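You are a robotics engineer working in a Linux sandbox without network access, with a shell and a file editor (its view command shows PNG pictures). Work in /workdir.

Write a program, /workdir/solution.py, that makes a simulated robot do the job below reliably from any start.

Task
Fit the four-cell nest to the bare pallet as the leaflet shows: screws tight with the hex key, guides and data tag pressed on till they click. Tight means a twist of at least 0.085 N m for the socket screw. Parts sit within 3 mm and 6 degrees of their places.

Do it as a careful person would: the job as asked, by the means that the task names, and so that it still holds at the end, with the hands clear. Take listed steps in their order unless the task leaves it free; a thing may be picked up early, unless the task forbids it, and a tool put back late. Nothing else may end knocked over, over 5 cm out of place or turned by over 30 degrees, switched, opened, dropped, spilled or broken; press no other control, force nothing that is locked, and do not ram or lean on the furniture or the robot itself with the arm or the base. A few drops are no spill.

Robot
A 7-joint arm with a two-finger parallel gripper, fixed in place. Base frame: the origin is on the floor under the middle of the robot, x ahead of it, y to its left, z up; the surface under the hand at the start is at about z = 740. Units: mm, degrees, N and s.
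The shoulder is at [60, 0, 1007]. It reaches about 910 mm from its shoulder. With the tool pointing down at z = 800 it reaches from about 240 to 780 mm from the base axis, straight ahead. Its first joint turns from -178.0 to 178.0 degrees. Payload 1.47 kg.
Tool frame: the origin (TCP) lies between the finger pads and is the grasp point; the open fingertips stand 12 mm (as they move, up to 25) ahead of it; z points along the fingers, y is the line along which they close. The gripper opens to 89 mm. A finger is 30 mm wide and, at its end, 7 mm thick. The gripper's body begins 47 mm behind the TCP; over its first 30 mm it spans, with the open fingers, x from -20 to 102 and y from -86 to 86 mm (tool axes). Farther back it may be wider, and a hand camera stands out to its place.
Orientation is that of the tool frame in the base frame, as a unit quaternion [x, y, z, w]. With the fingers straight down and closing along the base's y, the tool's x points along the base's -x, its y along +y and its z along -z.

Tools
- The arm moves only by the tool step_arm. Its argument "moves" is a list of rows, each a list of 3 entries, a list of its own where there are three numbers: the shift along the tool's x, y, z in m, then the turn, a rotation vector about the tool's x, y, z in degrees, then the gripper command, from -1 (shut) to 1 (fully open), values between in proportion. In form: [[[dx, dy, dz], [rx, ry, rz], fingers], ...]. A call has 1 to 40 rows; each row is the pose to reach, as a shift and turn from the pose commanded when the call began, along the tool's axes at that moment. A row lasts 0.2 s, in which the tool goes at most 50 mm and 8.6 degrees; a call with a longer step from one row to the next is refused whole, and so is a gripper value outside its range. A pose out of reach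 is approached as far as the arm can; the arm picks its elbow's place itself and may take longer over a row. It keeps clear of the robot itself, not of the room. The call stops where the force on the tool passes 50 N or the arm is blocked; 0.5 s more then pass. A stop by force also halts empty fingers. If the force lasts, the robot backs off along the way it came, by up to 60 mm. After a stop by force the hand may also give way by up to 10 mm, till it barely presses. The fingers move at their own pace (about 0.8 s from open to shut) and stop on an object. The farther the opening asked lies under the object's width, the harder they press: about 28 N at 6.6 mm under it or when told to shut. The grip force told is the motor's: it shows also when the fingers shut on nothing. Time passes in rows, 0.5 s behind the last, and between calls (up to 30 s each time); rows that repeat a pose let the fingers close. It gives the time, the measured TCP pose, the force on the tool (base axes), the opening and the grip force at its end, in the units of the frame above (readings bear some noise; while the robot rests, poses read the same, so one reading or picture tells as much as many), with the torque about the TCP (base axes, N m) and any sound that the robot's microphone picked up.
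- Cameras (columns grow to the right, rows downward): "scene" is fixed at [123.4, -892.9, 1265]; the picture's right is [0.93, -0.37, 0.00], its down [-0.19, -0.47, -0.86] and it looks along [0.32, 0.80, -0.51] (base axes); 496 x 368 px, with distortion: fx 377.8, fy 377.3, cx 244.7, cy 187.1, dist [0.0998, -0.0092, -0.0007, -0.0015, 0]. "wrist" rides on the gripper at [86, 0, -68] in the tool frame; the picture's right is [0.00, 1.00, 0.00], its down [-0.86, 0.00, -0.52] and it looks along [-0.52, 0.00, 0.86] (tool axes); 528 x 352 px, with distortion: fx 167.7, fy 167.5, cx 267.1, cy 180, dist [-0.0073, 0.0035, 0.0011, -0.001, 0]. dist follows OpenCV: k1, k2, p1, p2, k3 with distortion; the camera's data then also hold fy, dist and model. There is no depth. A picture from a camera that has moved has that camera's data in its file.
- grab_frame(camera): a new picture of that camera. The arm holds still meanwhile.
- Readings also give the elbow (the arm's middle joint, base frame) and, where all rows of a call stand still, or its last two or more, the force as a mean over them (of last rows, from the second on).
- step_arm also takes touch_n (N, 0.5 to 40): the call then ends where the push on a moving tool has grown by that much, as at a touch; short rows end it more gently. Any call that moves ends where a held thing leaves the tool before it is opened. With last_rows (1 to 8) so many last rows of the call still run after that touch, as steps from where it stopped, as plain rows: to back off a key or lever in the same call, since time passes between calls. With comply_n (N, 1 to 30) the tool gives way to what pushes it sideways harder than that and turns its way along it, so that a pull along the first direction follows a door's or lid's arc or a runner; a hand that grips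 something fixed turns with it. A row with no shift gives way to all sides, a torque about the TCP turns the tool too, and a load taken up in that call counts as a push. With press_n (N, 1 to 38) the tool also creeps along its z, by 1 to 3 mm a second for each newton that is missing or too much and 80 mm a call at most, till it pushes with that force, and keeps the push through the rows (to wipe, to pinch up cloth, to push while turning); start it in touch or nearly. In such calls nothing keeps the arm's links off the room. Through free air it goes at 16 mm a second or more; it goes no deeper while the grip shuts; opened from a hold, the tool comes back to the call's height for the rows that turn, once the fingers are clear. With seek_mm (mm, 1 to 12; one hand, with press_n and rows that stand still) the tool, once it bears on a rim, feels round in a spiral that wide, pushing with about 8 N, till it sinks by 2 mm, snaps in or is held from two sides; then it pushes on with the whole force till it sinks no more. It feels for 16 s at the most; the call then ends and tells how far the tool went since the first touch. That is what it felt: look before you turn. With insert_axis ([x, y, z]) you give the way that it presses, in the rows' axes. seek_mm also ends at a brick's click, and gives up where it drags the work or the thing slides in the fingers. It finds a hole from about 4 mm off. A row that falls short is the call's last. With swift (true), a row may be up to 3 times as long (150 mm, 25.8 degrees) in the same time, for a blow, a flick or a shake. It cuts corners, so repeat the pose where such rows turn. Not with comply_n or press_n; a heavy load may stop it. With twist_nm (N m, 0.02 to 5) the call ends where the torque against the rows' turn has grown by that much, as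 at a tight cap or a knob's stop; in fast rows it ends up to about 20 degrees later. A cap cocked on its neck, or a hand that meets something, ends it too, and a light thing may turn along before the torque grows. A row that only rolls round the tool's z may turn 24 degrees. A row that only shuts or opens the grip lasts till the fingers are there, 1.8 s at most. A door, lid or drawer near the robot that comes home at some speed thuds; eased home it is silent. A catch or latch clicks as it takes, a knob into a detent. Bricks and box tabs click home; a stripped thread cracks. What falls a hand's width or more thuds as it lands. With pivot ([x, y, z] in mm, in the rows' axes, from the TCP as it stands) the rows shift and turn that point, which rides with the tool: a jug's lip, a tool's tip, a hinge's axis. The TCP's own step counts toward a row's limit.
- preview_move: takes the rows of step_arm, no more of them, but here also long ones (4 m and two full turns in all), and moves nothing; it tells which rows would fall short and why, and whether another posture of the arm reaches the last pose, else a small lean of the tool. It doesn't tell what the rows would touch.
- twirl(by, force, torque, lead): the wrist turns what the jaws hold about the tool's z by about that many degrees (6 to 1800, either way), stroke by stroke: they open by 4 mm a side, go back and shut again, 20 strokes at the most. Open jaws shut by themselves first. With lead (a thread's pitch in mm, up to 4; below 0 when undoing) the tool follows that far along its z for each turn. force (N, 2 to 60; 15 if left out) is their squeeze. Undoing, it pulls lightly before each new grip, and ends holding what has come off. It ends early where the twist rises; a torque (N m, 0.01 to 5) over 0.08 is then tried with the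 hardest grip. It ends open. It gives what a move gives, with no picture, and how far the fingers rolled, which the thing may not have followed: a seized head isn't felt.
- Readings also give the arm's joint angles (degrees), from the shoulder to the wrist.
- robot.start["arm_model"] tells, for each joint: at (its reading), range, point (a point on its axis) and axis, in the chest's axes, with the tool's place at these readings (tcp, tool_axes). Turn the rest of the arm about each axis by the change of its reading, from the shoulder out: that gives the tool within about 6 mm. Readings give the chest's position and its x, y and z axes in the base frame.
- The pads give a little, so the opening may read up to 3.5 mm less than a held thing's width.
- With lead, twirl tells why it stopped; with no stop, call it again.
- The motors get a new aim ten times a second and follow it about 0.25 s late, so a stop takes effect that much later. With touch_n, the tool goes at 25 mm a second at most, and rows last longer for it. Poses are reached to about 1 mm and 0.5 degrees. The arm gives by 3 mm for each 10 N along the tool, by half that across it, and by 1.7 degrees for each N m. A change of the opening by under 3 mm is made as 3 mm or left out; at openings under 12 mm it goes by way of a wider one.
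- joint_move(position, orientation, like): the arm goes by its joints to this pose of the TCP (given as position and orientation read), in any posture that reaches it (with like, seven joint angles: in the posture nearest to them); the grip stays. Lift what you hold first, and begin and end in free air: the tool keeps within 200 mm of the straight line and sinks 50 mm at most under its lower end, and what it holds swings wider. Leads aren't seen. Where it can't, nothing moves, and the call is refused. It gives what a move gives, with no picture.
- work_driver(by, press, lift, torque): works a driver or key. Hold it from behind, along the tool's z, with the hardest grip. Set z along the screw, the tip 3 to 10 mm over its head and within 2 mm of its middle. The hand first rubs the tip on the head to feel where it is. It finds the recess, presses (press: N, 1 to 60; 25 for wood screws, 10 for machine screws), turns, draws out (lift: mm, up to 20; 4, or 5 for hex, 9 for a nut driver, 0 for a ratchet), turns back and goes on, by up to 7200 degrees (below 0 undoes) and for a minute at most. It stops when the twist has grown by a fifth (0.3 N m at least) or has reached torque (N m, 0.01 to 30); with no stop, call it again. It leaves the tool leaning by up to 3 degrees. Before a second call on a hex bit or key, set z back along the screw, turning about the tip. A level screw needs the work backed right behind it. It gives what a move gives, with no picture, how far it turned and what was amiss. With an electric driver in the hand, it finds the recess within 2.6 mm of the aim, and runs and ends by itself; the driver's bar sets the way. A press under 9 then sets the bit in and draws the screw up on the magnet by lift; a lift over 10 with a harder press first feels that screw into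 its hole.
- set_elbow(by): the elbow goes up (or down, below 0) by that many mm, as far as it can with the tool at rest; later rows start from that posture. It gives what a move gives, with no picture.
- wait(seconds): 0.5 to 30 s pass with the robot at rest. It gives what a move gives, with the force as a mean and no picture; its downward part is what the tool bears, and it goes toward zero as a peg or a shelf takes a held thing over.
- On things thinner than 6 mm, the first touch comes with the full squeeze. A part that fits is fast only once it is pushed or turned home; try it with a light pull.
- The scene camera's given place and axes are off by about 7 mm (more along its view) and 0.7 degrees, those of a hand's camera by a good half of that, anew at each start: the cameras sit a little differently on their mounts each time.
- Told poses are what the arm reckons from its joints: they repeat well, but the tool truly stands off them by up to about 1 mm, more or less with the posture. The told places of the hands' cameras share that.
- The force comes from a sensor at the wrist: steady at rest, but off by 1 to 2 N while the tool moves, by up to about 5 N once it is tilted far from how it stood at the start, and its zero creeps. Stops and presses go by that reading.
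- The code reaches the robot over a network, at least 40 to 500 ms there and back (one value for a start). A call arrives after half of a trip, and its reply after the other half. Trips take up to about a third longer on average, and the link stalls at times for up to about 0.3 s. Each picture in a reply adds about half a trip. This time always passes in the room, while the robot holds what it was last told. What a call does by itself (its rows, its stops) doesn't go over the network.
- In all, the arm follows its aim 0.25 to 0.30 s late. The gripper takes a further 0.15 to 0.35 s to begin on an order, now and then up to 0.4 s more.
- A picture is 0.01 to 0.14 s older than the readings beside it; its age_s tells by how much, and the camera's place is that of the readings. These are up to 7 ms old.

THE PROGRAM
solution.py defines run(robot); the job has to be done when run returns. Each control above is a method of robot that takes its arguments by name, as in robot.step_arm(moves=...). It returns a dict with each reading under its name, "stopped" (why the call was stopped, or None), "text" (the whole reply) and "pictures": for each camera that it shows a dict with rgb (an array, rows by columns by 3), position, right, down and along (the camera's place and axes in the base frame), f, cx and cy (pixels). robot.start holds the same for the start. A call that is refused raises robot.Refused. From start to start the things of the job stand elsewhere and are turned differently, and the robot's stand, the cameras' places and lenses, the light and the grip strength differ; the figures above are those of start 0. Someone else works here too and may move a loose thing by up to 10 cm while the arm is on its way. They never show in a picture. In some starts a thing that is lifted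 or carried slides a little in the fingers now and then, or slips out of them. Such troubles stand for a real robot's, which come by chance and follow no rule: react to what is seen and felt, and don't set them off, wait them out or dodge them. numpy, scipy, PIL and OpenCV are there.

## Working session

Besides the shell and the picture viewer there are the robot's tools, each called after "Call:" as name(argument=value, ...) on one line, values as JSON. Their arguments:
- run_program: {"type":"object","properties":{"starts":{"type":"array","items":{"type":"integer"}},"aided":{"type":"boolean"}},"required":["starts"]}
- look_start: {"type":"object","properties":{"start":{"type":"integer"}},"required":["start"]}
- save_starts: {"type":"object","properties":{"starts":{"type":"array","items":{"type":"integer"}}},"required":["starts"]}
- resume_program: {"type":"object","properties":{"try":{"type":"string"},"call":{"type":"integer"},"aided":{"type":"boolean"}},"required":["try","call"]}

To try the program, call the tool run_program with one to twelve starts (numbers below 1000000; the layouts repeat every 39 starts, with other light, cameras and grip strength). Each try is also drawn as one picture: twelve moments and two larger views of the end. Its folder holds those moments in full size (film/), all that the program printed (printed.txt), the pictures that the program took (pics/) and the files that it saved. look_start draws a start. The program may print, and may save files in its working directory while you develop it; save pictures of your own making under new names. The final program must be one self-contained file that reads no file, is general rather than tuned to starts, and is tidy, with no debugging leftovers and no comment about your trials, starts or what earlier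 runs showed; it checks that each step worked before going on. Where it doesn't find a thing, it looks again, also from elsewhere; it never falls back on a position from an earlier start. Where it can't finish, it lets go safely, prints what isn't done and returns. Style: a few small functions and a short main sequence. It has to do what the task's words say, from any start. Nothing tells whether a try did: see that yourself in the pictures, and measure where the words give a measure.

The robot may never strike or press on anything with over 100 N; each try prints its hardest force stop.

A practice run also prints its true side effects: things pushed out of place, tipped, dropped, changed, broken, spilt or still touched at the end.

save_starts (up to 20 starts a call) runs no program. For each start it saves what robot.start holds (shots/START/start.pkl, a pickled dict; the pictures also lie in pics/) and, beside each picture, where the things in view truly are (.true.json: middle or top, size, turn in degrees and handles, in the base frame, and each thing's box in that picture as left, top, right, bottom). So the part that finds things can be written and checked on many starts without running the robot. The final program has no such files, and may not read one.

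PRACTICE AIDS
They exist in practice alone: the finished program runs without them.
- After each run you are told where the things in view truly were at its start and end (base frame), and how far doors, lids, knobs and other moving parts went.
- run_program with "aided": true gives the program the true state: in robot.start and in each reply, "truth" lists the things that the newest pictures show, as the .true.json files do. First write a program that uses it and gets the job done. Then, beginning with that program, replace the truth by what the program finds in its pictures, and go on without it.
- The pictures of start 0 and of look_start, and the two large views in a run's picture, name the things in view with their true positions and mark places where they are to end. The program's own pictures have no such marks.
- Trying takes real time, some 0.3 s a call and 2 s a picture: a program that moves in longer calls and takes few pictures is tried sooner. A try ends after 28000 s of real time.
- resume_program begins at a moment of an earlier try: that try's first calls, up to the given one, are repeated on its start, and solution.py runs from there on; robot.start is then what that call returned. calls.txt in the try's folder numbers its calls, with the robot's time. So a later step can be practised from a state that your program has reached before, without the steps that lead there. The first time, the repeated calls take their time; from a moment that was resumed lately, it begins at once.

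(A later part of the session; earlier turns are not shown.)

```bash
cd /workdir && cat src/g_station.py src/h_planning.py
```

```text
# ---------------------------------------------------------------- the station: where it is, and looking at it

# Where the camera stands (x, y, z) and what it looks at (x, y), in the pallet's frame.
CALIBRATION_VIEWS = [((150, -110, 170), (150, -30)), ((60, 0, 150), (130, 0)),
                     ((150, 80, 150), (150, 10)), ((230, 0, 190), (140, 0))]
SURVEY_VIEWS = [((40, -200, 260), (30, -110)), ((250, -200, 230), (240, -120)), ((430, -160, 230), (410, -80)),
                ((400, 170, 230), (390, 90)), ((245, 120, 200), (245, 50)), ((0, 170, 240), (0, 90)),
                ((-380, 120, 270), (-380, 20)), ((-300, -200, 270), (-320, -110))]
NOOK_VIEWS = [((362, -110, 150), (364, -60)), ((366, -20, 190), (364, -40)), ((245, -80, 170), (245, -40)),
              ((245, 20, 170), (245, 50)), ((460, 0, 190), (420, 10)), ((340, 120, 170), (350, 80))]
FURTHER_VIEWS = [((x, y, 200), (x, y + 30)) for x, y in
                 ((500, -200), (300, -220), (100, -220), (-100, -220), (-300, -220), (-500, -200), (-500, 0), (-500, 200),
                  (-300, 200), (-260, 0), (-120, 140), (0, -40), (120, 140), (300, 220), (500, 200), (540, 0))]


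class Station:
    """The fixed things on the bench."""

    def __init__(self, arm):
        self.arm = arm
        self.pallet = self.rack = self.leaflet = None
        x, y, _ = arm.model.shoulder
        self.robot_boxes = Boxes.of((x - 70, x + 70, y - 70, y + 70, 600, 1080))

    @property
    def bench_top(self):
        return self.pallet[2, 3] - PALLET_HEIGHT

    def supports(self):
        """Everything fixed that a part can lie on."""
        boxes = (PALLET_BODY + Boxes.of((-1000, 1500, -260, 800, -100, -PALLET_HEIGHT))).at(self.pallet)
        return boxes if self.rack is None else boxes + RACK_BODY.at(self.rack)

    def surroundings(self):
        """Everything else that is fixed, and the room that is not the robot's."""
        beyond = Boxes.of((-900, -680, -400, 800, -30, 800), (600, 1500, -260, 800, -30, 110), (-900, 900, 560, 800, -30, 800))
        if self.leaflet is None:
            leaflet = Boxes.of((-330, 330, 0, 100, 0, 330)).at(self.pallet @ pose((0, 135, -30)) @ turn(-X * 25))
        else:
            leaflet = LEAFLET_BOXES.at(self.leaflet)
        return self.robot_boxes + (PALLET_PINS + beyond).at(self.pallet) + leaflet

    def ground(self, x0, x1, y0, y1):
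        """A map of points on the bench and on what is fixed to it, between limits in the pallet's frame."""
        x, y = np.meshgrid(np.arange(x0, x1, CELL), np.arange(y0, y1, CELL))
        points = apply(self.pallet, np.stack([x, y, 0 * x], -1))
        points[..., 2] = np.maximum(self.supports().top(points), self.bench_top)
        return points

    def view_from(self, eyes, eye_costs, target, obstacles):
        """Bring the camera to the best of the eyes that the arm can get to, and take a picture of the target."""
        arm = self.arm
        turns = list(itertools.product(range(0, 360, 20), (0, -20, -38)))
        tools = np.tile([tool_axes(side, tilt) for side, tilt in turns], (len(eyes), 1, 1))
        cost = (eye_costs[:, None] + np.abs(turns)[:, 1] / 60).ravel()
        eyes = np.repeat(eyes, len(turns), 0)
        tools[:, :3, 3] = eyes - tools[:, :3, :3] @ arm.mount[:3, 3]
        sight = np.einsum('ni,nij->nj', unit(target - eyes), (tools @ arm.mount)[:, :3, :3])
        off_centre = angle_between(sight, unit(Z - 0.3 * Y))
        usable = (off_centre < 30) & (sight[:, 1] < 0.08) & np.isfinite(cost)
        usable[usable] = arm.body().at(tools[usable]).gap(obstacles) > 18
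        tools, cost = tools[usable], (cost + off_centre / 15)[usable]
        if len(tools):
            q, strain = arm.model.solve(tools)
            cost += np.where(arm.clearance(q, obstacles) > 15, strain, np.inf) + np.abs(q - arm.joints).max(1) / 200
        for i in [i for i in np.argsort(cost) if np.isfinite(cost[i])][:3]:
            try:
                arm.travel(tools[i], obstacles, q[i])
                return arm.look()
            except Dropped:
                raise
            except Trouble as trouble:
                print('another viewpoint is needed:', trouble)
        raise Trouble('there is no viewpoint')

    def view_near(self, eye, target, obstacles):
        pulls = np.array([0, 50, 110, 180, -50])
        inwards = unit((self.arm.model.shoulder - eye) * [1, 1, 0])
        return self.view_from(eye + pulls[:, None] * inwards, np.abs(pulls) / 40, target, obstacles)

    def views_from(self, viewpoints, obstacles):
        """Pictures from those of the viewpoints, given in the pallet's frame, that the arm can get to."""
        views = []
        for eye, target in viewpoints:
            eye = eye + np.random.uniform(-8, 8, 3)
            try:
                views.append(self.view_near(apply(self.pallet, eye), apply(self.pallet, (*target, -20)), obstacles))
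            except Trouble as trouble:
                print('a viewpoint is left out:', trouble)
        return views

    def close_views(self, target, obstacles, blockers, count=2):
        """Pictures of the target from near by and from different sides."""
        ways = np.array([apply(turn(Z * side) @ turn(Y * slant), Z) for side in range(0, 360, 30) for slant in (15, 32, 48)])
        ranges = np.repeat([140, 175, 220, 280], len(ways))
        ways = np.tile(ways, (4, 1))
        eyes = target + ways * ranges[:, None]
        around = target + 8 * np.array([X, -X, Y, -Y]) + 4 * Z
        cost = ranges / 60 + np.array([4 * np.mean(blockers.ray_hits(eye, around) < 0.93) for eye in eyes])
        cost += np.abs(angle_between(ways, Z) - 32) / 30
        views = []
        for _ in range(count):
            views.append(self.view_from(eyes, cost, target, obstacles))
            cost = cost + np.maximum(0, 55 - angle_between(ways, unit(views[-1].eye - target))) / 8
        return views

    def search_pallet(self):
        """Find the pallet's pattern of holes, looking round the bench as far as needed."""
        view, level = self.arm.look(), BENCH_TOP + PALLET_HEIGHT
        unknown = self.robot_boxes + Boxes.of((-2000, 2000, -2000, 2000, 0, BENCH_TOP + 200))
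        for reach, bearing in itertools.product((520, 380), (0, 45, -45, 22, -22, 75, -75)):
            self.pallet = find_pattern(dark_spots(view, level), PALLET_DOTS, level, spare=1)
            if self.pallet is not None:
                return
            target = apply(turn(Z * bearing), (reach, 0, level))
            view = self.view_near(apply(turn(Z * bearing), (reach + 40, 0, level + 350)), target, unknown)
        raise Trouble('the pallet is not to be seen')

    def search_rack(self, views):
        for view in views:
            spots = dark_spots(view, self.bench_top + RACK_DOTS[0, 2])
            spots = spots[np.abs(apply(inverse(self.pallet), spots)[:, :2] / [225, 125]).max(1) > 1]
            self.rack = find_pattern(spots, RACK_DOTS, self.bench_top, spare=0, tolerance=2.5)
            if self.rack is not None:
                return
        raise Trouble('the rack is not to be seen')

    def search_leaflet(self, views):
        ground = self.ground(-420, 420, 130, 420)
        ground[..., 2] = self.bench_top
        self.leaflet = find_leaflet(views, ground)
        if self.leaflet is None:
            raise Trouble('the leaflet is not to be seen')

    def feel_pallet(self):
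        """Measure the height of the pallet's top with the fingertips."""
        arm = self.arm
        spot = self.pallet @ pose((140, -70, fingertip(0))) @ tool_axes(90)
        arm.opening = 0
        arm.travel(raised(spot, 90), self.supports() + self.surroundings())
        arm.grip(0)
        arm.move(raised(spot, 12))
        touched = not arm.move(raised(spot, -8), stride=1.5, touch=2.0)
        height = arm.tool[2, 3] - fingertip(0)
        arm.opening = FULL_OPENING
        arm.move(raised(spot, 90))
        if not touched or abs(height - self.pallet[2, 3]) > 6:
            raise Trouble('the top of the pallet is not where it was seen')
        self.pallet[2, 3] = height

    def calibrate(self, views):
        """Fit the camera's error and the poses of pallet and rack to the holes seen in the views."""
        arm = self.arm
        mounts = np.array([inverse(view.read_tool) @ view.told for view in views])
        arm.mount = pose(np.median(mounts[:, :3, 3], 0), Rotation.from_matrix(mounts[:, :3, :3]).mean().as_matrix())
        for reach in (25.0, 0.0):
            patterns = [(self.pallet, PALLET_DOTS)] + ([] if self.rack is None else [(self.rack, RACK_DOTS)])
            seen = [(view, i, *measure_dots(view, aligned(view, frame, dots, reach), dots))
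                    for view in views for i, (frame, dots) in enumerate(patterns)]

            def placed(x):
                frames = [nudged(frame, np.r_[x[6 + 3 * i:8 + 3 * i], 0, 0, 0, x[8 + 3 * i]])
                          for i, (frame, _) in enumerate(patterns)]
                return arm.correction @ nudged(np.eye(4), x[:6]), frames

            def misfit(x):
                correction, frames = placed(x)
                errors = [(view.project(apply(frames[i], points), view.told @ correction) - pixels).ravel()
                          for view, i, points, pixels in seen]
                return np.concatenate(errors + [0.01 * x])

            fit = least_squares(misfit, np.zeros(12), loss='soft_l1', f_scale=0.3, x_scale='jac')
            arm.correction, frames = placed(fit.x)
            self.pallet, self.rack = frames[0], frames[1] if self.rack is not None else None
            for view in views:
                view.locate(arm.mount, arm.correction)
        if sum(len(points) for *_, points, _ in seen) < 14 or np.median(np.abs(fit.fun)) > 0.5:
            raise Trouble('the camera could not be calibrated')


# ---------------------------------------------------------------- planning grasps

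LEANS = np.arange(-180, 180, 7.5)
APPROACH = 45.0


class Holds:
    """The ways to pinch a part across one width: tool poses in its frame, by lean and by place on the pads."""

    def __init__(self, width, axes, middle, patch, across, depths, least=0.4, extra=0.0, firm=True):
        self.width, self.firm = width, firm
        spots = [(s * x, 0, fingertip(width) - depth) for x in across for s in (-1, 1)[x == 0:] for depth in depths]
        self.poses = np.array([[pose(middle) @ axes @ tool_axes(0, lean) @ pose(np.negative(spot)) for spot in spots]
                               for lean in LEANS])
        contact = apply(pose(middle) @ axes, [(x, 0, z) for x in np.linspace(-1, 1, 9) * patch[0]
                                              for z in np.linspace(-1, 1, 9) * patch[1]])
        on_pad = np.einsum('aoij,nj->aoni', inverse(self.poses)[..., :3, :], np.c_[contact, np.ones(len(contact))])
        depth = fingertip(width) - on_pad[..., 2]
        inset = np.minimum(PAD_HALF_WIDTH - np.abs(on_pad[..., 0]), np.minimum(depth, 36 - depth))
        cover = np.clip(inset / 2.5, 0, 1).mean(-1)
        cover /= cover.max()
        self.costs = np.where(cover >= least, extra + 2.5 * (1 - cover) + np.abs(spots)[:, 0] / 40, np.inf)


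ACROSS, LENGTHWISE, ENDWISE, REVERSED = np.eye(4), turn(Z * 90), turn(X * 90), turn(Z * 180)
HOLDS = {
    RAIL: [Holds(28, ACROSS, (x, 0, 0), (20, 11), (0,), (2, 7, 12), 0.5, abs(x) / 25) for x in (0, -25, 25, -50, 50)],
    GUIDE: [Holds(18, ACROSS, (0, 0, -2), (22, 18), (0, 12), (-6, 0, 6, 12), 0.3),
            Holds(64, LENGTHWISE, (0, 0, -2), (9, 18), (0, 6, 11, 16), (-4, 0, 3, 6, 9, 13), 0.25),
            Holds(40, ENDWISE, (0, 0, 0), (22, 5), (0, 12), (2, 6, 12), 0.3, 0.5)],
    TAG: [Holds(32, ACROSS, (0, 0, 0), (0, 7), (0, 6, 9, 11), (3, 4.5, 6, 10, 14)),
          Holds(16, ENDWISE, (0, 0, 0), (10, 10), (0,), (3, 8, 13), 0.3, 0.5)],
    PEG: [Holds(20, ACROSS, (0, 0, 4), (0, 11), (0, 5, 8, 11), (0, 3, 5, 8, 12))],
    POST: [Holds(16, ACROSS, (0, 0, 3), (0, 8), (0, 5, 8, 10, 12), (0, 3, 4.5, 6, 9, 12))],
    SCREW: [Holds(10, ACROSS, (0, 0, 14), (0, 3), (0, 7, 10, 11, 12, 13), (1.4, 2, 2.6, 3.2, 3.8, 4.4, 6)),
            Holds(10, ACROSS, (0, 0, 2), (0, 4), (0, 7, 11, 13), (1, 1.6, 2.2, 2.8, 3.4), extra=1.5, firm=False),
            Holds(34, ENDWISE, (0, 0, 0), (0, 0), (0, 7, 10, 12, 13), (1, 1.6, 2.2, 2.8, 3.4), extra=1.5, firm=False)],
    KEY: [Holds(18, axes, (0, 0, 43), (20, 6), (0,), (4, 8, 14)) for axes in (ACROSS, ACROSS @ REVERSED)]
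         + [Holds(72, axes, (0, 0, 43), (6, 6), (0, 6, 10), (3, 5, 8, 12), 0.4, 0.5)
            for axes in (LENGTHWISE, LENGTHWISE @ REVERSED)]}


@dataclass
class Plan:
    """A move of a part with one grasp."""
    cost: float
    width: float
    opening: float
    start: np.ndarray       # poses of the part
    goal: np.ndarray
    hold: np.ndarray        # the tool's pose in the part's frame
    joints: tuple           # postures at the start and the goal
    firm: bool              # whether the hold is good enough for fitting


@dataclass
class Scene:
    """What a plan has to keep clear of."""
    supports: Boxes
    others: Boxes

    def penalty(self, hand, tools):
        """Zero where the hand has room at the tool poses and above them; infinite where it has none."""
        cost = np.full(len(tools), np.inf)
        free = hand.at(tools).gap(self.supports.grown([1.3, 1.3, 0]), 1.0) > 0.3
        if free.any():
            way = np.array([raised(tools[free], height) for height in (0, 12, 26, APPROACH)])
            gap = np.minimum(hand.at(way).gap(self.others, 6.0).min(0),
                             hand.at(raised(tools[free], 6)).gap(self.supports, 6.0))
            cost[free] = np.where(gap > 1.2, ((6 - gap) / 3.5) ** 2, np.inf)
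        return cost


def alike(kind, T, step=15):
    """The poses that are as good as T for the part. The key is to end turned as it began."""
    if not kind.is_round:
        return np.array([T] if kind is KEY else [T, T @ REVERSED])
    level = np.degrees(np.arctan2(-T[2, 0], T[2, 1])) if abs(T[2, 2]) < 0.99 else 0
    return np.array([T @ turn(Z * (level + spin)) for spin in range(0, 360, step)])


def postures(model, frames, holds, scene):
    """For each frame and lean: the arm's posture, and a cost that is infinite where there is none."""
    tools = frames[:, None] @ holds.poses[:, holds.costs.min(0).argmin()]
    tilt = np.degrees(np.arctan2(-tools[..., 2, 0], -tools[..., 2, 2]))
    roll = np.abs(np.degrees(np.arcsin(tools[..., 2, 1].clip(-1, 1))))
    usable = (tilt > -72) & (tilt < 54) & (roll < 28)
    joints, cost = np.zeros((*tilt.shape, 7)), np.full(tilt.shape, np.inf)
    if usable.any():
        joints[usable], strain = model.solve(tools[usable])
        clear = model.wrist_boxes(joints[usable]).gap(scene.supports + scene.others) > 5
        cost[usable] = np.where(clear, strain, np.inf) + (tilt[usable] / 55) ** 2 + roll[usable] / 8
    return joints, cost


def plan_move(model, kind, starts, goals, scene, firm=True, limit=np.inf):
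    """The best move from one of the starts to one of the goals, or None; both are (poses, costs)."""
    best = None
    (starts, start_costs), (goals, goal_costs) = starts, goals
    for holds in [holds for holds in HOLDS[kind] if holds.firm or not firm]:
        pick_joints, pick_cost = postures(model, starts, holds, scene)
        if not np.isfinite(pick_cost).any():
            continue
        put_joints, put_cost = postures(model, goals, holds, scene)
        pick_cost, put_cost = (pick_cost.T + start_costs).T, (put_cost.T + goal_costs).T
        bounds = holds.costs + (pick_cost.min(0) + put_cost.min(0))[:, None]
        openings = [min(holds.width + extra, FULL_OPENING) for extra in (15, 7)]
        hands = [hand_boxes(holds.width, opening) for opening in openings]
        for lean, spot in zip(*np.unravel_index(np.argsort(bounds, None), bounds.shape)):
            if bounds[lean, spot] >= limit:
                break
            hold = holds.poses[lean, spot]
            i, k = np.flatnonzero(np.isfinite(pick_cost[:, lean])), np.flatnonzero(np.isfinite(put_cost[:, lean]))
            picks = scene.penalty(hands[1], starts[i] @ hold) + 0.7
            if not np.isfinite(picks).any():
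                continue
            picks = np.array([scene.penalty(hands[0], starts[i] @ hold), picks])
            puts = scene.penalty(hands[1], goals[k] @ hold) + put_cost[k, lean]
            swing = np.abs(pick_joints[i, None, lean] - put_joints[k, lean]).max(-1) / 400
            total = holds.costs[lean, spot] + (picks.min(0) + pick_cost[i, lean])[:, None] + puts + swing
            a, b = np.unravel_index(total.argmin(), total.shape)
            if total[a, b] < limit:
                limit = total[a, b] - 0.25
                best = Plan(total[a, b], holds.width, openings[picks[:, a].argmin()], starts[i[a]], goals[k[b]], hold,
                            (pick_joints[i[a], lean], put_joints[k[b], lean]), holds.firm)
    return best


# ---------------------------------------------------------------- planning pushes

PUSH_LENGTHS = np.arange(0, 73, 6.0)


@dataclass
class Push:
    """A push with a fingertip, which brings a part out of a nook."""
    cost: float
    opening: float
    start: np.ndarray       # tool poses
    end: np.ndarray
    joints: np.ndarray
    on_shank: bool          # the fingertip draws a screw along by the underside of its head


def push_worth(model, part, way, scene):
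    """For each length of a push: how much room it wins for the part; -inf once the part meets something."""
    floor = apply(part.pose, part.kind.points)[:, 2].min()
    walls = (scene.supports + scene.others).above(floor + 1.5)
    shifts = np.array([pose(length * way) for length in PUSH_LENGTHS])
    places = part.place + shifts[:, :3, 3]
    column = sum((part.boxes().at(pose(Z * height)) for height in range(10, 100, 10)), part.boxes())
    room = column.at(shifts).gap(walls, 28.0) - np.maximum(0, distance(places, model.shoulder) - 700) / 2
    gaps = part.boxes().at(shifts).gap(walls)
    free = (gaps > min(gaps[0], 0.5) - 1) & np.isfinite(scene.supports.top(places + 30 * way))
    worth = room - room[0] + np.minimum(PUSH_LENGTHS, 36) / 10 - PUSH_LENGTHS / 30
    return np.where(np.logical_and.accumulate(free) & (PUSH_LENGTHS > 10), worth, -np.inf)


def push_starts(part, way, opening, turns, on_shank):
    """Tool poses with a fingertip behind the part or on a screw's shank, and how badly they bear on it."""
    points = apply(part.pose, part.kind.points) - part.place
    fingers = np.array(list(itertools.product(np.linspace(-1, 1, 7) * PAD_HALF_WIDTH,
                                              np.outer((-1, 1), (opening / 2, opening / 2 + 7)).ravel(),
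                                              fingertip(opening) - np.arange(0, 20, 2.5))))
    aside = np.cross(Z, way)
    stands_on_head = part.kind is SCREW and part.pose[2, 2] < -0.85
    height = points[:, 2].max() - 7 if stands_on_head else points[:, 2].min() + 1.2
    poses, costs = [], []
    for T in turns:
        tip = apply(T, fingers)
        lowest = tip[:, 2].min()
        across, front = tip[tip[:, 2] < lowest + 5] @ aside, (tip[tip[:, 2] < lowest + 9] @ way).max()
        if on_shank:
            spot = apply(part.pose, (0, 0, 6)) + 3 * Z - front * way
        else:
            spot = part.place + height * Z + ((points @ way).min() - front - 2.5) * way
        for offset in np.linspace(across.min() + 1, across.max() - 1, 5):
            poses.append(pose(spot - offset * aside - lowest * Z) @ T)
            costs.append(8 / (2 + min(offset - across.min(), across.max() - offset)))
    return np.array(poses), np.array(costs)


def plan_push(model, part, yaw, scene):
    """The push that gives the part most room, or None. Edges near by are taken to run along yaw."""
    sides = yaw + np.arange(0, 360, 22.5)
    ways = [(turn(Z * side)[:3, 0], False) for side in sides]
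    if part.kind is SCREW and abs(part.pose[2, 2]) < 0.5:
        ways.append((unit(part.pose[:3, 2] * [1, 1, 0]), True))
    worths = [push_worth(model, part, way, scene) + np.random.uniform(-1, 1) for way, _ in ways]
    best, obstacles = Push(np.inf, 0, None, None, None, False), scene.supports + scene.others
    for k in sorted(range(len(ways)), key=lambda k: -worths[k].max()):
        way, on_shank = ways[k]
        for opening, rolls in ((0, (0,)), (50, (-16, 16))):
            if 3 - worths[k].max() + opening / 50 >= best.cost:
                break
            turns = [tool_axes(side, tilt) @ turn(X * roll) for side in sides for tilt in (0, -25, 25, -40, -55) for roll in rolls]
            hand = hand_boxes(opening)
            tools, costs = push_starts(part, way, opening, turns, on_shank)
            costs += scene.penalty(hand, tools) + opening / 50 + angle_between(tools[:, :3, 2], -Z) / 25
            tools, costs = tools[np.isfinite(costs)], costs[np.isfinite(costs)]
            if len(tools):
                paths = np.array([pose((length + 3) * way) for length in PUSH_LENGTHS]) @ tools[:, None]
                free = hand.at(paths.reshape(-1, 4, 4)).gap(obstacles.grown([1, 1, 0]), 1.0).reshape(paths.shape[:2]) > 0
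                worth = np.where(np.logical_and.accumulate(free, 1), worths[k], -np.inf)
                ends = paths[np.arange(len(paths)), worth.argmax(1)]
                joints, strain = model.solve(raised(tools, APPROACH))
                costs += strain + model.solve(tools, joints)[1] + model.solve(ends, joints)[1] - worth.max(1)
                costs[model.wrist_boxes(joints).gap(obstacles, 80.0) < 10] = np.inf
                i = costs.argmin()
                if costs[i] < best.cost:
                    best = Push(costs[i], opening, tools[i], ends[i], joints[i], on_shank)
    return best if np.isfinite(best.cost) else None
```

```bash
cd /workdir && cat src/i_stock.py src/j_handling.py
```

```text
# ---------------------------------------------------------------- keeping track of the parts

COUNTS = {RAIL: 2, KEY: 1, GUIDE: 2, TAG: 1, PEG: 1, POST: 4, SCREW: 4}
WHOLE_BENCH = (-620, 620, -260, 380)


class Stock(Station):
    """The station with the parts that lie about and those that are fitted."""

    def __init__(self, arm):
        super().__init__(arm)
        self.loose, self.fitted = [], []

    def supports(self):
        return sum((part.boxes() for part in self.fitted if part.kind is RAIL), super().supports())

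    def scene(self, without=None):
        parts = [part for part in self.loose + self.fitted if part is not without]
        boxes = [part.boxes() for part in parts if part.kind is not RAIL or part in self.loose]
        if self.missing(KEY) and (self.arm.load is None or self.arm.load.kind is not KEY):
            boxes.append(KEY.boxes.at(self.rack @ KEY_STAND).grown(3))
        return Scene(self.supports(), sum(boxes, self.surroundings()))

    def obstacles(self, without=None):
        scene = self.scene(without)
        return scene.supports + scene.others

    def blockers(self, without=None):
        """What can hide a part from the camera."""
        boxes = [part.boxes().grown(0.5) for part in self.loose + self.fitted if part is not without]
        return sum(boxes, super().supports() + PALLET_PINS.at(self.pallet) + LEAFLET_BOXES.at(self.leaflet))

    def set_up(self):
        """Find the fixed things, calibrate the camera on them, and find the parts."""
        self.rack = self.leaflet = None
        self.search_pallet()
        self.feel_pallet()
        unknown = self.supports() + self.surroundings() + Boxes.of((230, 600, -200, 200, -30, 85)).at(self.pallet)
        views = self.views_from(CALIBRATION_VIEWS, unknown)
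        self.calibrate(views)
        views += self.views_from(SURVEY_VIEWS, unknown)
        self.search_rack(views)
        self.calibrate(views)
        self.search_leaflet(views)
        self.search(views, WHOLE_BENCH)
        return True

    def missing(self, kind):
        return COUNTS[kind] - sum(part.kind is kind for part in self.loose + self.fitted)

    def find(self, kind, count, views, limits):
        blockers = self.blockers()
        if not views:
            return []
        if kind is RAIL:
            return find_rails(count, views, self.bench_top + np.array([0, 30, 42]), blockers)
        if kind is KEY:
            key = self.fit_near(Part(KEY, self.rack @ KEY_STAND), views)
            if key.match > 0.45:
                return [key]
        return find_coloured(kind, count, views, self.ground(*limits), self.supports(), blockers)

    def search(self, views, limits):
        for kind in COUNTS:
            if self.missing(kind) > 0:
                self.loose += self.find(kind, self.missing(kind), views, limits)

    def limits_round(self, place, reach):
        x, y, _ = apply(inverse(self.pallet), place)
        return x - reach, x + reach, y - reach, y + reach

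    def fit_near(self, part, views):
        """The part as the views show it close to its pose. The key can lean and spin in a hole."""
        blockers = self.blockers(part)
        views = best_views(views, part.kind, part.pose, blockers)
        if part.kind is RAIL:
            return fit_rail(part.pose, views, blockers)
        if part.is_standing_key():
            in_hole = yielding(turns=(X, Y, Z), lever=-34 * part.pose[:3, 2])
            fits = [fit_outline(KEY, part.pose @ turn(Z * spin), views, blockers, in_hole) for spin in range(-75, 76, 25)]
            return max(fits, key=lambda key: key.match - np.linalg.norm(rotation_between(key.pose, part.pose)) / 200)
        return fit_outline(part.kind, part.pose, views, blockers, RESTING, (4, 3, 2, 1.5))

    def measure(self, part, views):
        """Bring the part's pose up to date; returns False where it is no longer there."""
        blockers = self.blockers(part)
        if part.kind is RAIL or part.is_standing_key():
            found = [self.fit_near(part, views)]
        else:
            ground = self.ground(*self.limits_round(part.place, part.kind.size / 2 + 20))
            found = [settle(part.kind, [part.pose], views, self.supports(), blockers)]
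            found[0].match -= 0.03
            found += find_coloured(part.kind, 1, views, ground, self.supports(), blockers)
        best = max(found, key=lambda other: other.match)
        if best.match > 0.45:
            part.pose, part.match = best.pose, best.match
        return best.match > 0.45

    def look_round(self, place, blockers):
        """Look closely at a place, and bring what is known of the parts there up to date."""
        views = self.close_views(place, self.obstacles(), blockers)
        for part in sorted(self.loose, key=lambda part: distance(part.place, place)):
            in_view = all(view.shows(part.place[None], self.blockers(part))[0] for view in views)
            away = distance(part.place, place)
            if away < 1 or in_view and away < 100 + part.kind.size / 2:
                if not self.measure(part, views) and (away < 1 or part.kind is not KEY):
                    self.loose.remove(part)
        self.search(views, self.limits_round(place, 220))

    def inspect(self, part):
        """The part as it lies now; where it has gone, the nearest of its kind is looked at."""
        for _ in range(3):
            self.look_round(part.place, self.blockers(part))
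            if part in self.loose:
                return part
            place, others = part.place, [other for other in self.loose if other.kind is part.kind]
            part = min(others, key=lambda other: distance(other.place, place), default=None)
            if part is None or distance(part.place, place) > 150:
                self.look_for_missing(place)
                break
        raise Trouble('it is no longer where it was seen')

    def look_for_missing(self, first_place, kind=None):
        """Look round a place; for a kind, go on over the whole bench till a part of it is found."""
        wanted = list(COUNTS) if kind is None else [kind]
        before = sum(map(self.missing, wanted))
        x, y, _ = apply(inverse(self.pallet), first_place)
        near = [((x + dx, y + dy, 230), (x + dx / 2, y + dy / 2)) for dx, dy in ((-80, -80), (80, -80), (0, 60))]
        rounds = [near] if kind is None else [near, NOOK_VIEWS, SURVEY_VIEWS, FURTHER_VIEWS]
        for viewpoints in rounds:
            if sum(map(self.missing, wanted)) == before > 0:
                self.search(self.views_from(viewpoints, self.obstacles()), WHOLE_BENCH)


# ---------------------------------------------------------------- handling a part

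PECKS = [(0, 0), (1.3, 0), (-1.3, 0), (0, 1.2), (0, -1.2), (1.5, 1.3), (-1.5, -1.3), (1.5, -1.3), (-1.5, 1.3),
         (2.6, 0), (-2.6, 0), (0, 2.4), (0, -2.4), (3.9, 0), (-3.9, 0)]


class Handler(Stock):
    """The single actions on parts."""

    def __init__(self, arm):
        super().__init__(arm)
        self.taken_by = None    # the plan by which the held part was taken

    def hover(self, tool, joints, height=APPROACH):
        """Go to a pose above the tool pose, in a posture like the given one."""
        above = raised(tool, height)
        (joints,), (strain,) = self.arm.model.solve(above, joints)
        if not np.isfinite(strain):
            raise Trouble('the pose is out of reach')
        self.arm.travel(above, self.obstacles(), joints)

    def feel_down(self, tool, beyond):
        """Go down to the tool pose and a little beyond; returns how far above it something was touched, or None."""
        arm = self.arm
        if arm.aim[2, 3] > tool[2, 3] + 9 and not arm.move(raised(tool, 5), stride=5, touch=4):
            return arm.tool[2, 3] - tool[2, 3]
        return None if arm.move(raised(tool, -beyond), stride=1.5, touch=2) else arm.tool[2, 3] - tool[2, 3]

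    def reach_down(self, tool):
        """Bring the empty hand down to a pose; fingertips that go close to the ground feel for it."""
        arm = self.arm
        drops = np.arange(0, 3, 0.1)
        sunk = hand_boxes(arm.opening).at(np.array([raised(tool, -drop) for drop in drops])).gap(self.supports()) < 0
        room = drops[sunk.argmax()] if sunk.any() else None
        touched = self.feel_down(tool, 0 if room is None else room + 2)
        if touched is not None and touched > (1.5 if room is None else 2.5 - room):
            raise Trouble('something is in the way of the fingers')
        if room is not None:
            arm.move(tool if touched is None else raised(tool, touched + room))

    def take(self, part, plan):
        arm = self.arm
        tool = plan.start @ plan.hold
        self.hover(tool, plan.joints[0])
        arm.grip(plan.opening)
        view = arm.look()
        seen = self.fit_near(part, [view])
        in_view = len(outline(view, part.kind, part.pose, self.blockers(part))[0]) > 30
        if in_view and (seen.match < 0.25 or seen.match > 0.5 and distance(seen.place, part.place) > 3):
            raise Trouble(f'the {part.kind.name} has moved')
        self.reach_down(tool)
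        arm.grip(0)
        if not -(2.5 if plan.firm else 5) < arm.width - plan.width < 2.5:
            arm.grip(plan.opening)
            raise Trouble(f'the {part.kind.name} is not properly between the fingers')
        self.loose.remove(part)
        self.taken_by, arm.load, arm.held_width = plan, Part(part.kind, inverse(plan.hold)), arm.width
        arm.move(raised(tool, APPROACH), stride=20)

    def let_go(self):
        arm = self.arm
        arm.load = None
        arm.grip(min(arm.width + 8, FULL_OPENING))
        arm.rise(APPROACH, stride=15)

    def lay_down(self, goal, joints):
        """Put the held part down in a resting pose, which may be in a hole."""
        kind = self.arm.load.kind
        depth = self.supports().top(goal[None, :3, 3])[0] - apply(goal, kind.points)[:, 2].min()
        if depth > 5 and goal[2, 2] > 0.85:
            self.insert(goal, joints, depth)
        else:
            tool = goal @ inverse(self.arm.load.pose)
            self.hover(tool, joints)
            self.feel_down(tool, 3)
        self.loose.append(Part(kind, goal))
        self.let_go()

    def insert(self, goal, joints, entry):
        """Lower the held part to its goal, by entry into its holes or onto its pins. Returns whether it went in."""
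        arm = self.arm
        self.hover(goal @ inverse(arm.load.pose), joints, max(APPROACH, entry + 25))
        self.check_hold()
        tool = goal @ inverse(arm.load.pose)
        arm.move(raised(tool, entry + 14))
        if self.feel_down(raised(tool, entry), 4) is not None and not self.find_way_in():
            return False
        if arm.tool[2, 3] > tool[2, 3] + 1:
            arm.move(raised(arm.aim, tool[2, 3] - 1 - arm.aim[2, 3]), stride=2.5, touch=3)
        if arm.load.kind is not SCREW:
            arm.press(8)
        return arm.tool[2, 3] - tool[2, 3] < max(3.5, entry - 5)

    def find_way_in(self):
        """With the held part on a rim, feel for the way in. A part that would turn in the fingers is not dragged."""
        arm = self.arm
        rim = arm.tool
        across = unit(np.cross(rim[:3, 1], Z))
        for i, (x, y) in enumerate(PECKS if arm.load.kind in (SCREW, KEY) else PECKS[:1]):
            if i:
                there = pose(x * across + y * rim[:3, 1]) @ rim
                arm.move(raised(arm.aim, 3), raised(there, 3), stride=3)
                if self.feel_down(there, 4) is None:
                    return True
            arm.press(5, 0.6)
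            if arm.tool[2, 3] < rim[2, 3] - 2.5:
                return True
        if arm.load.kind not in (SCREW, KEY):
            arm.press(10, seek_mm=4)
        return arm.tool[2, 3] < rim[2, 3] - 2.5

    def check_hold(self):
        """Notice where the held part has slid or turned in the fingers."""
        arm = self.arm
        if arm.load.kind is KEY:
            view = arm.look()
            view.hand = view.hand.grown(-1.5)
            T, (x, y, z, _) = view.tool @ arm.load.pose, view.tool[:3].T
            in_pads = yielding([x, y / 3, z], [x / 3, y], apply(view.tool, 12 * Z) - T[:3, 3])
            fits = [fit_outline(KEY, pose(slide * z) @ T, [view], self.blockers(), in_pads) for slide in (0, 7, 14)]
            seen = max(fits, key=lambda part: part.match)
            if seen.match > 0.5:
                arm.load.pose = inverse(view.tool) @ seen.pose

    def press_home(self, part, force):
        """Press on the top of a part with shut fingers."""
        arm = self.arm
        top = apply(part.pose, (0, 0, part.kind.points[:, 2].max()))
        turns = np.array([tool_axes(side, tilt) for side in range(0, 360, 30) for tilt in (0, -20)])
        tools = pose(top) @ turns @ pose((0, 0, -fingertip(0)))
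        joints, strain = arm.model.solve(raised(tools, APPROACH))
        costs = (strain + self.scene(part).penalty(hand_boxes(0, arm.width), tools) + angle_between(tools[:, :3, 2], -Z) / 4
                 + np.abs(joints - arm.joints).max(1) / 100)
        i = costs.argmin()
        if not np.isfinite(costs[i]):
            raise Trouble(f'the top of the {part.kind.name} is out of reach')
        self.hover(tools[i], joints[i])
        arm.grip(0)
        arm.move(raised(tools[i], 16))
        self.feel_down(tools[i], 3)
        arm.press(force, 2.4)
        arm.rise(APPROACH)
        arm.grip(FULL_OPENING)

    def shove(self, part, push):
        arm = self.arm
        self.hover(push.start, push.joints)
        arm.grip(push.opening)
        touched = self.feel_down(push.start, 4)
        if touched is not None and touched > 3:
            raise Trouble('something is in the way of the fingers')
        height = (touched or 0) + (-1.2 if push.on_shank else 1.2 * (touched is not None))
        arm.move(raised(push.start, height))
        arm.move(raised(push.end, height), stride=5, touch=10)
        way = (arm.tool[:3, 3] - push.start[:3, 3]) * [1, 1, 0]
        part.pose = pose(way * max(0, 1 - 3 / np.linalg.norm(way))) @ part.pose
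        arm.move(raised(pose(-2 * unit(way)) @ arm.aim, 3), raised(push.start, 3), raised(push.start, APPROACH), stride=20)
```

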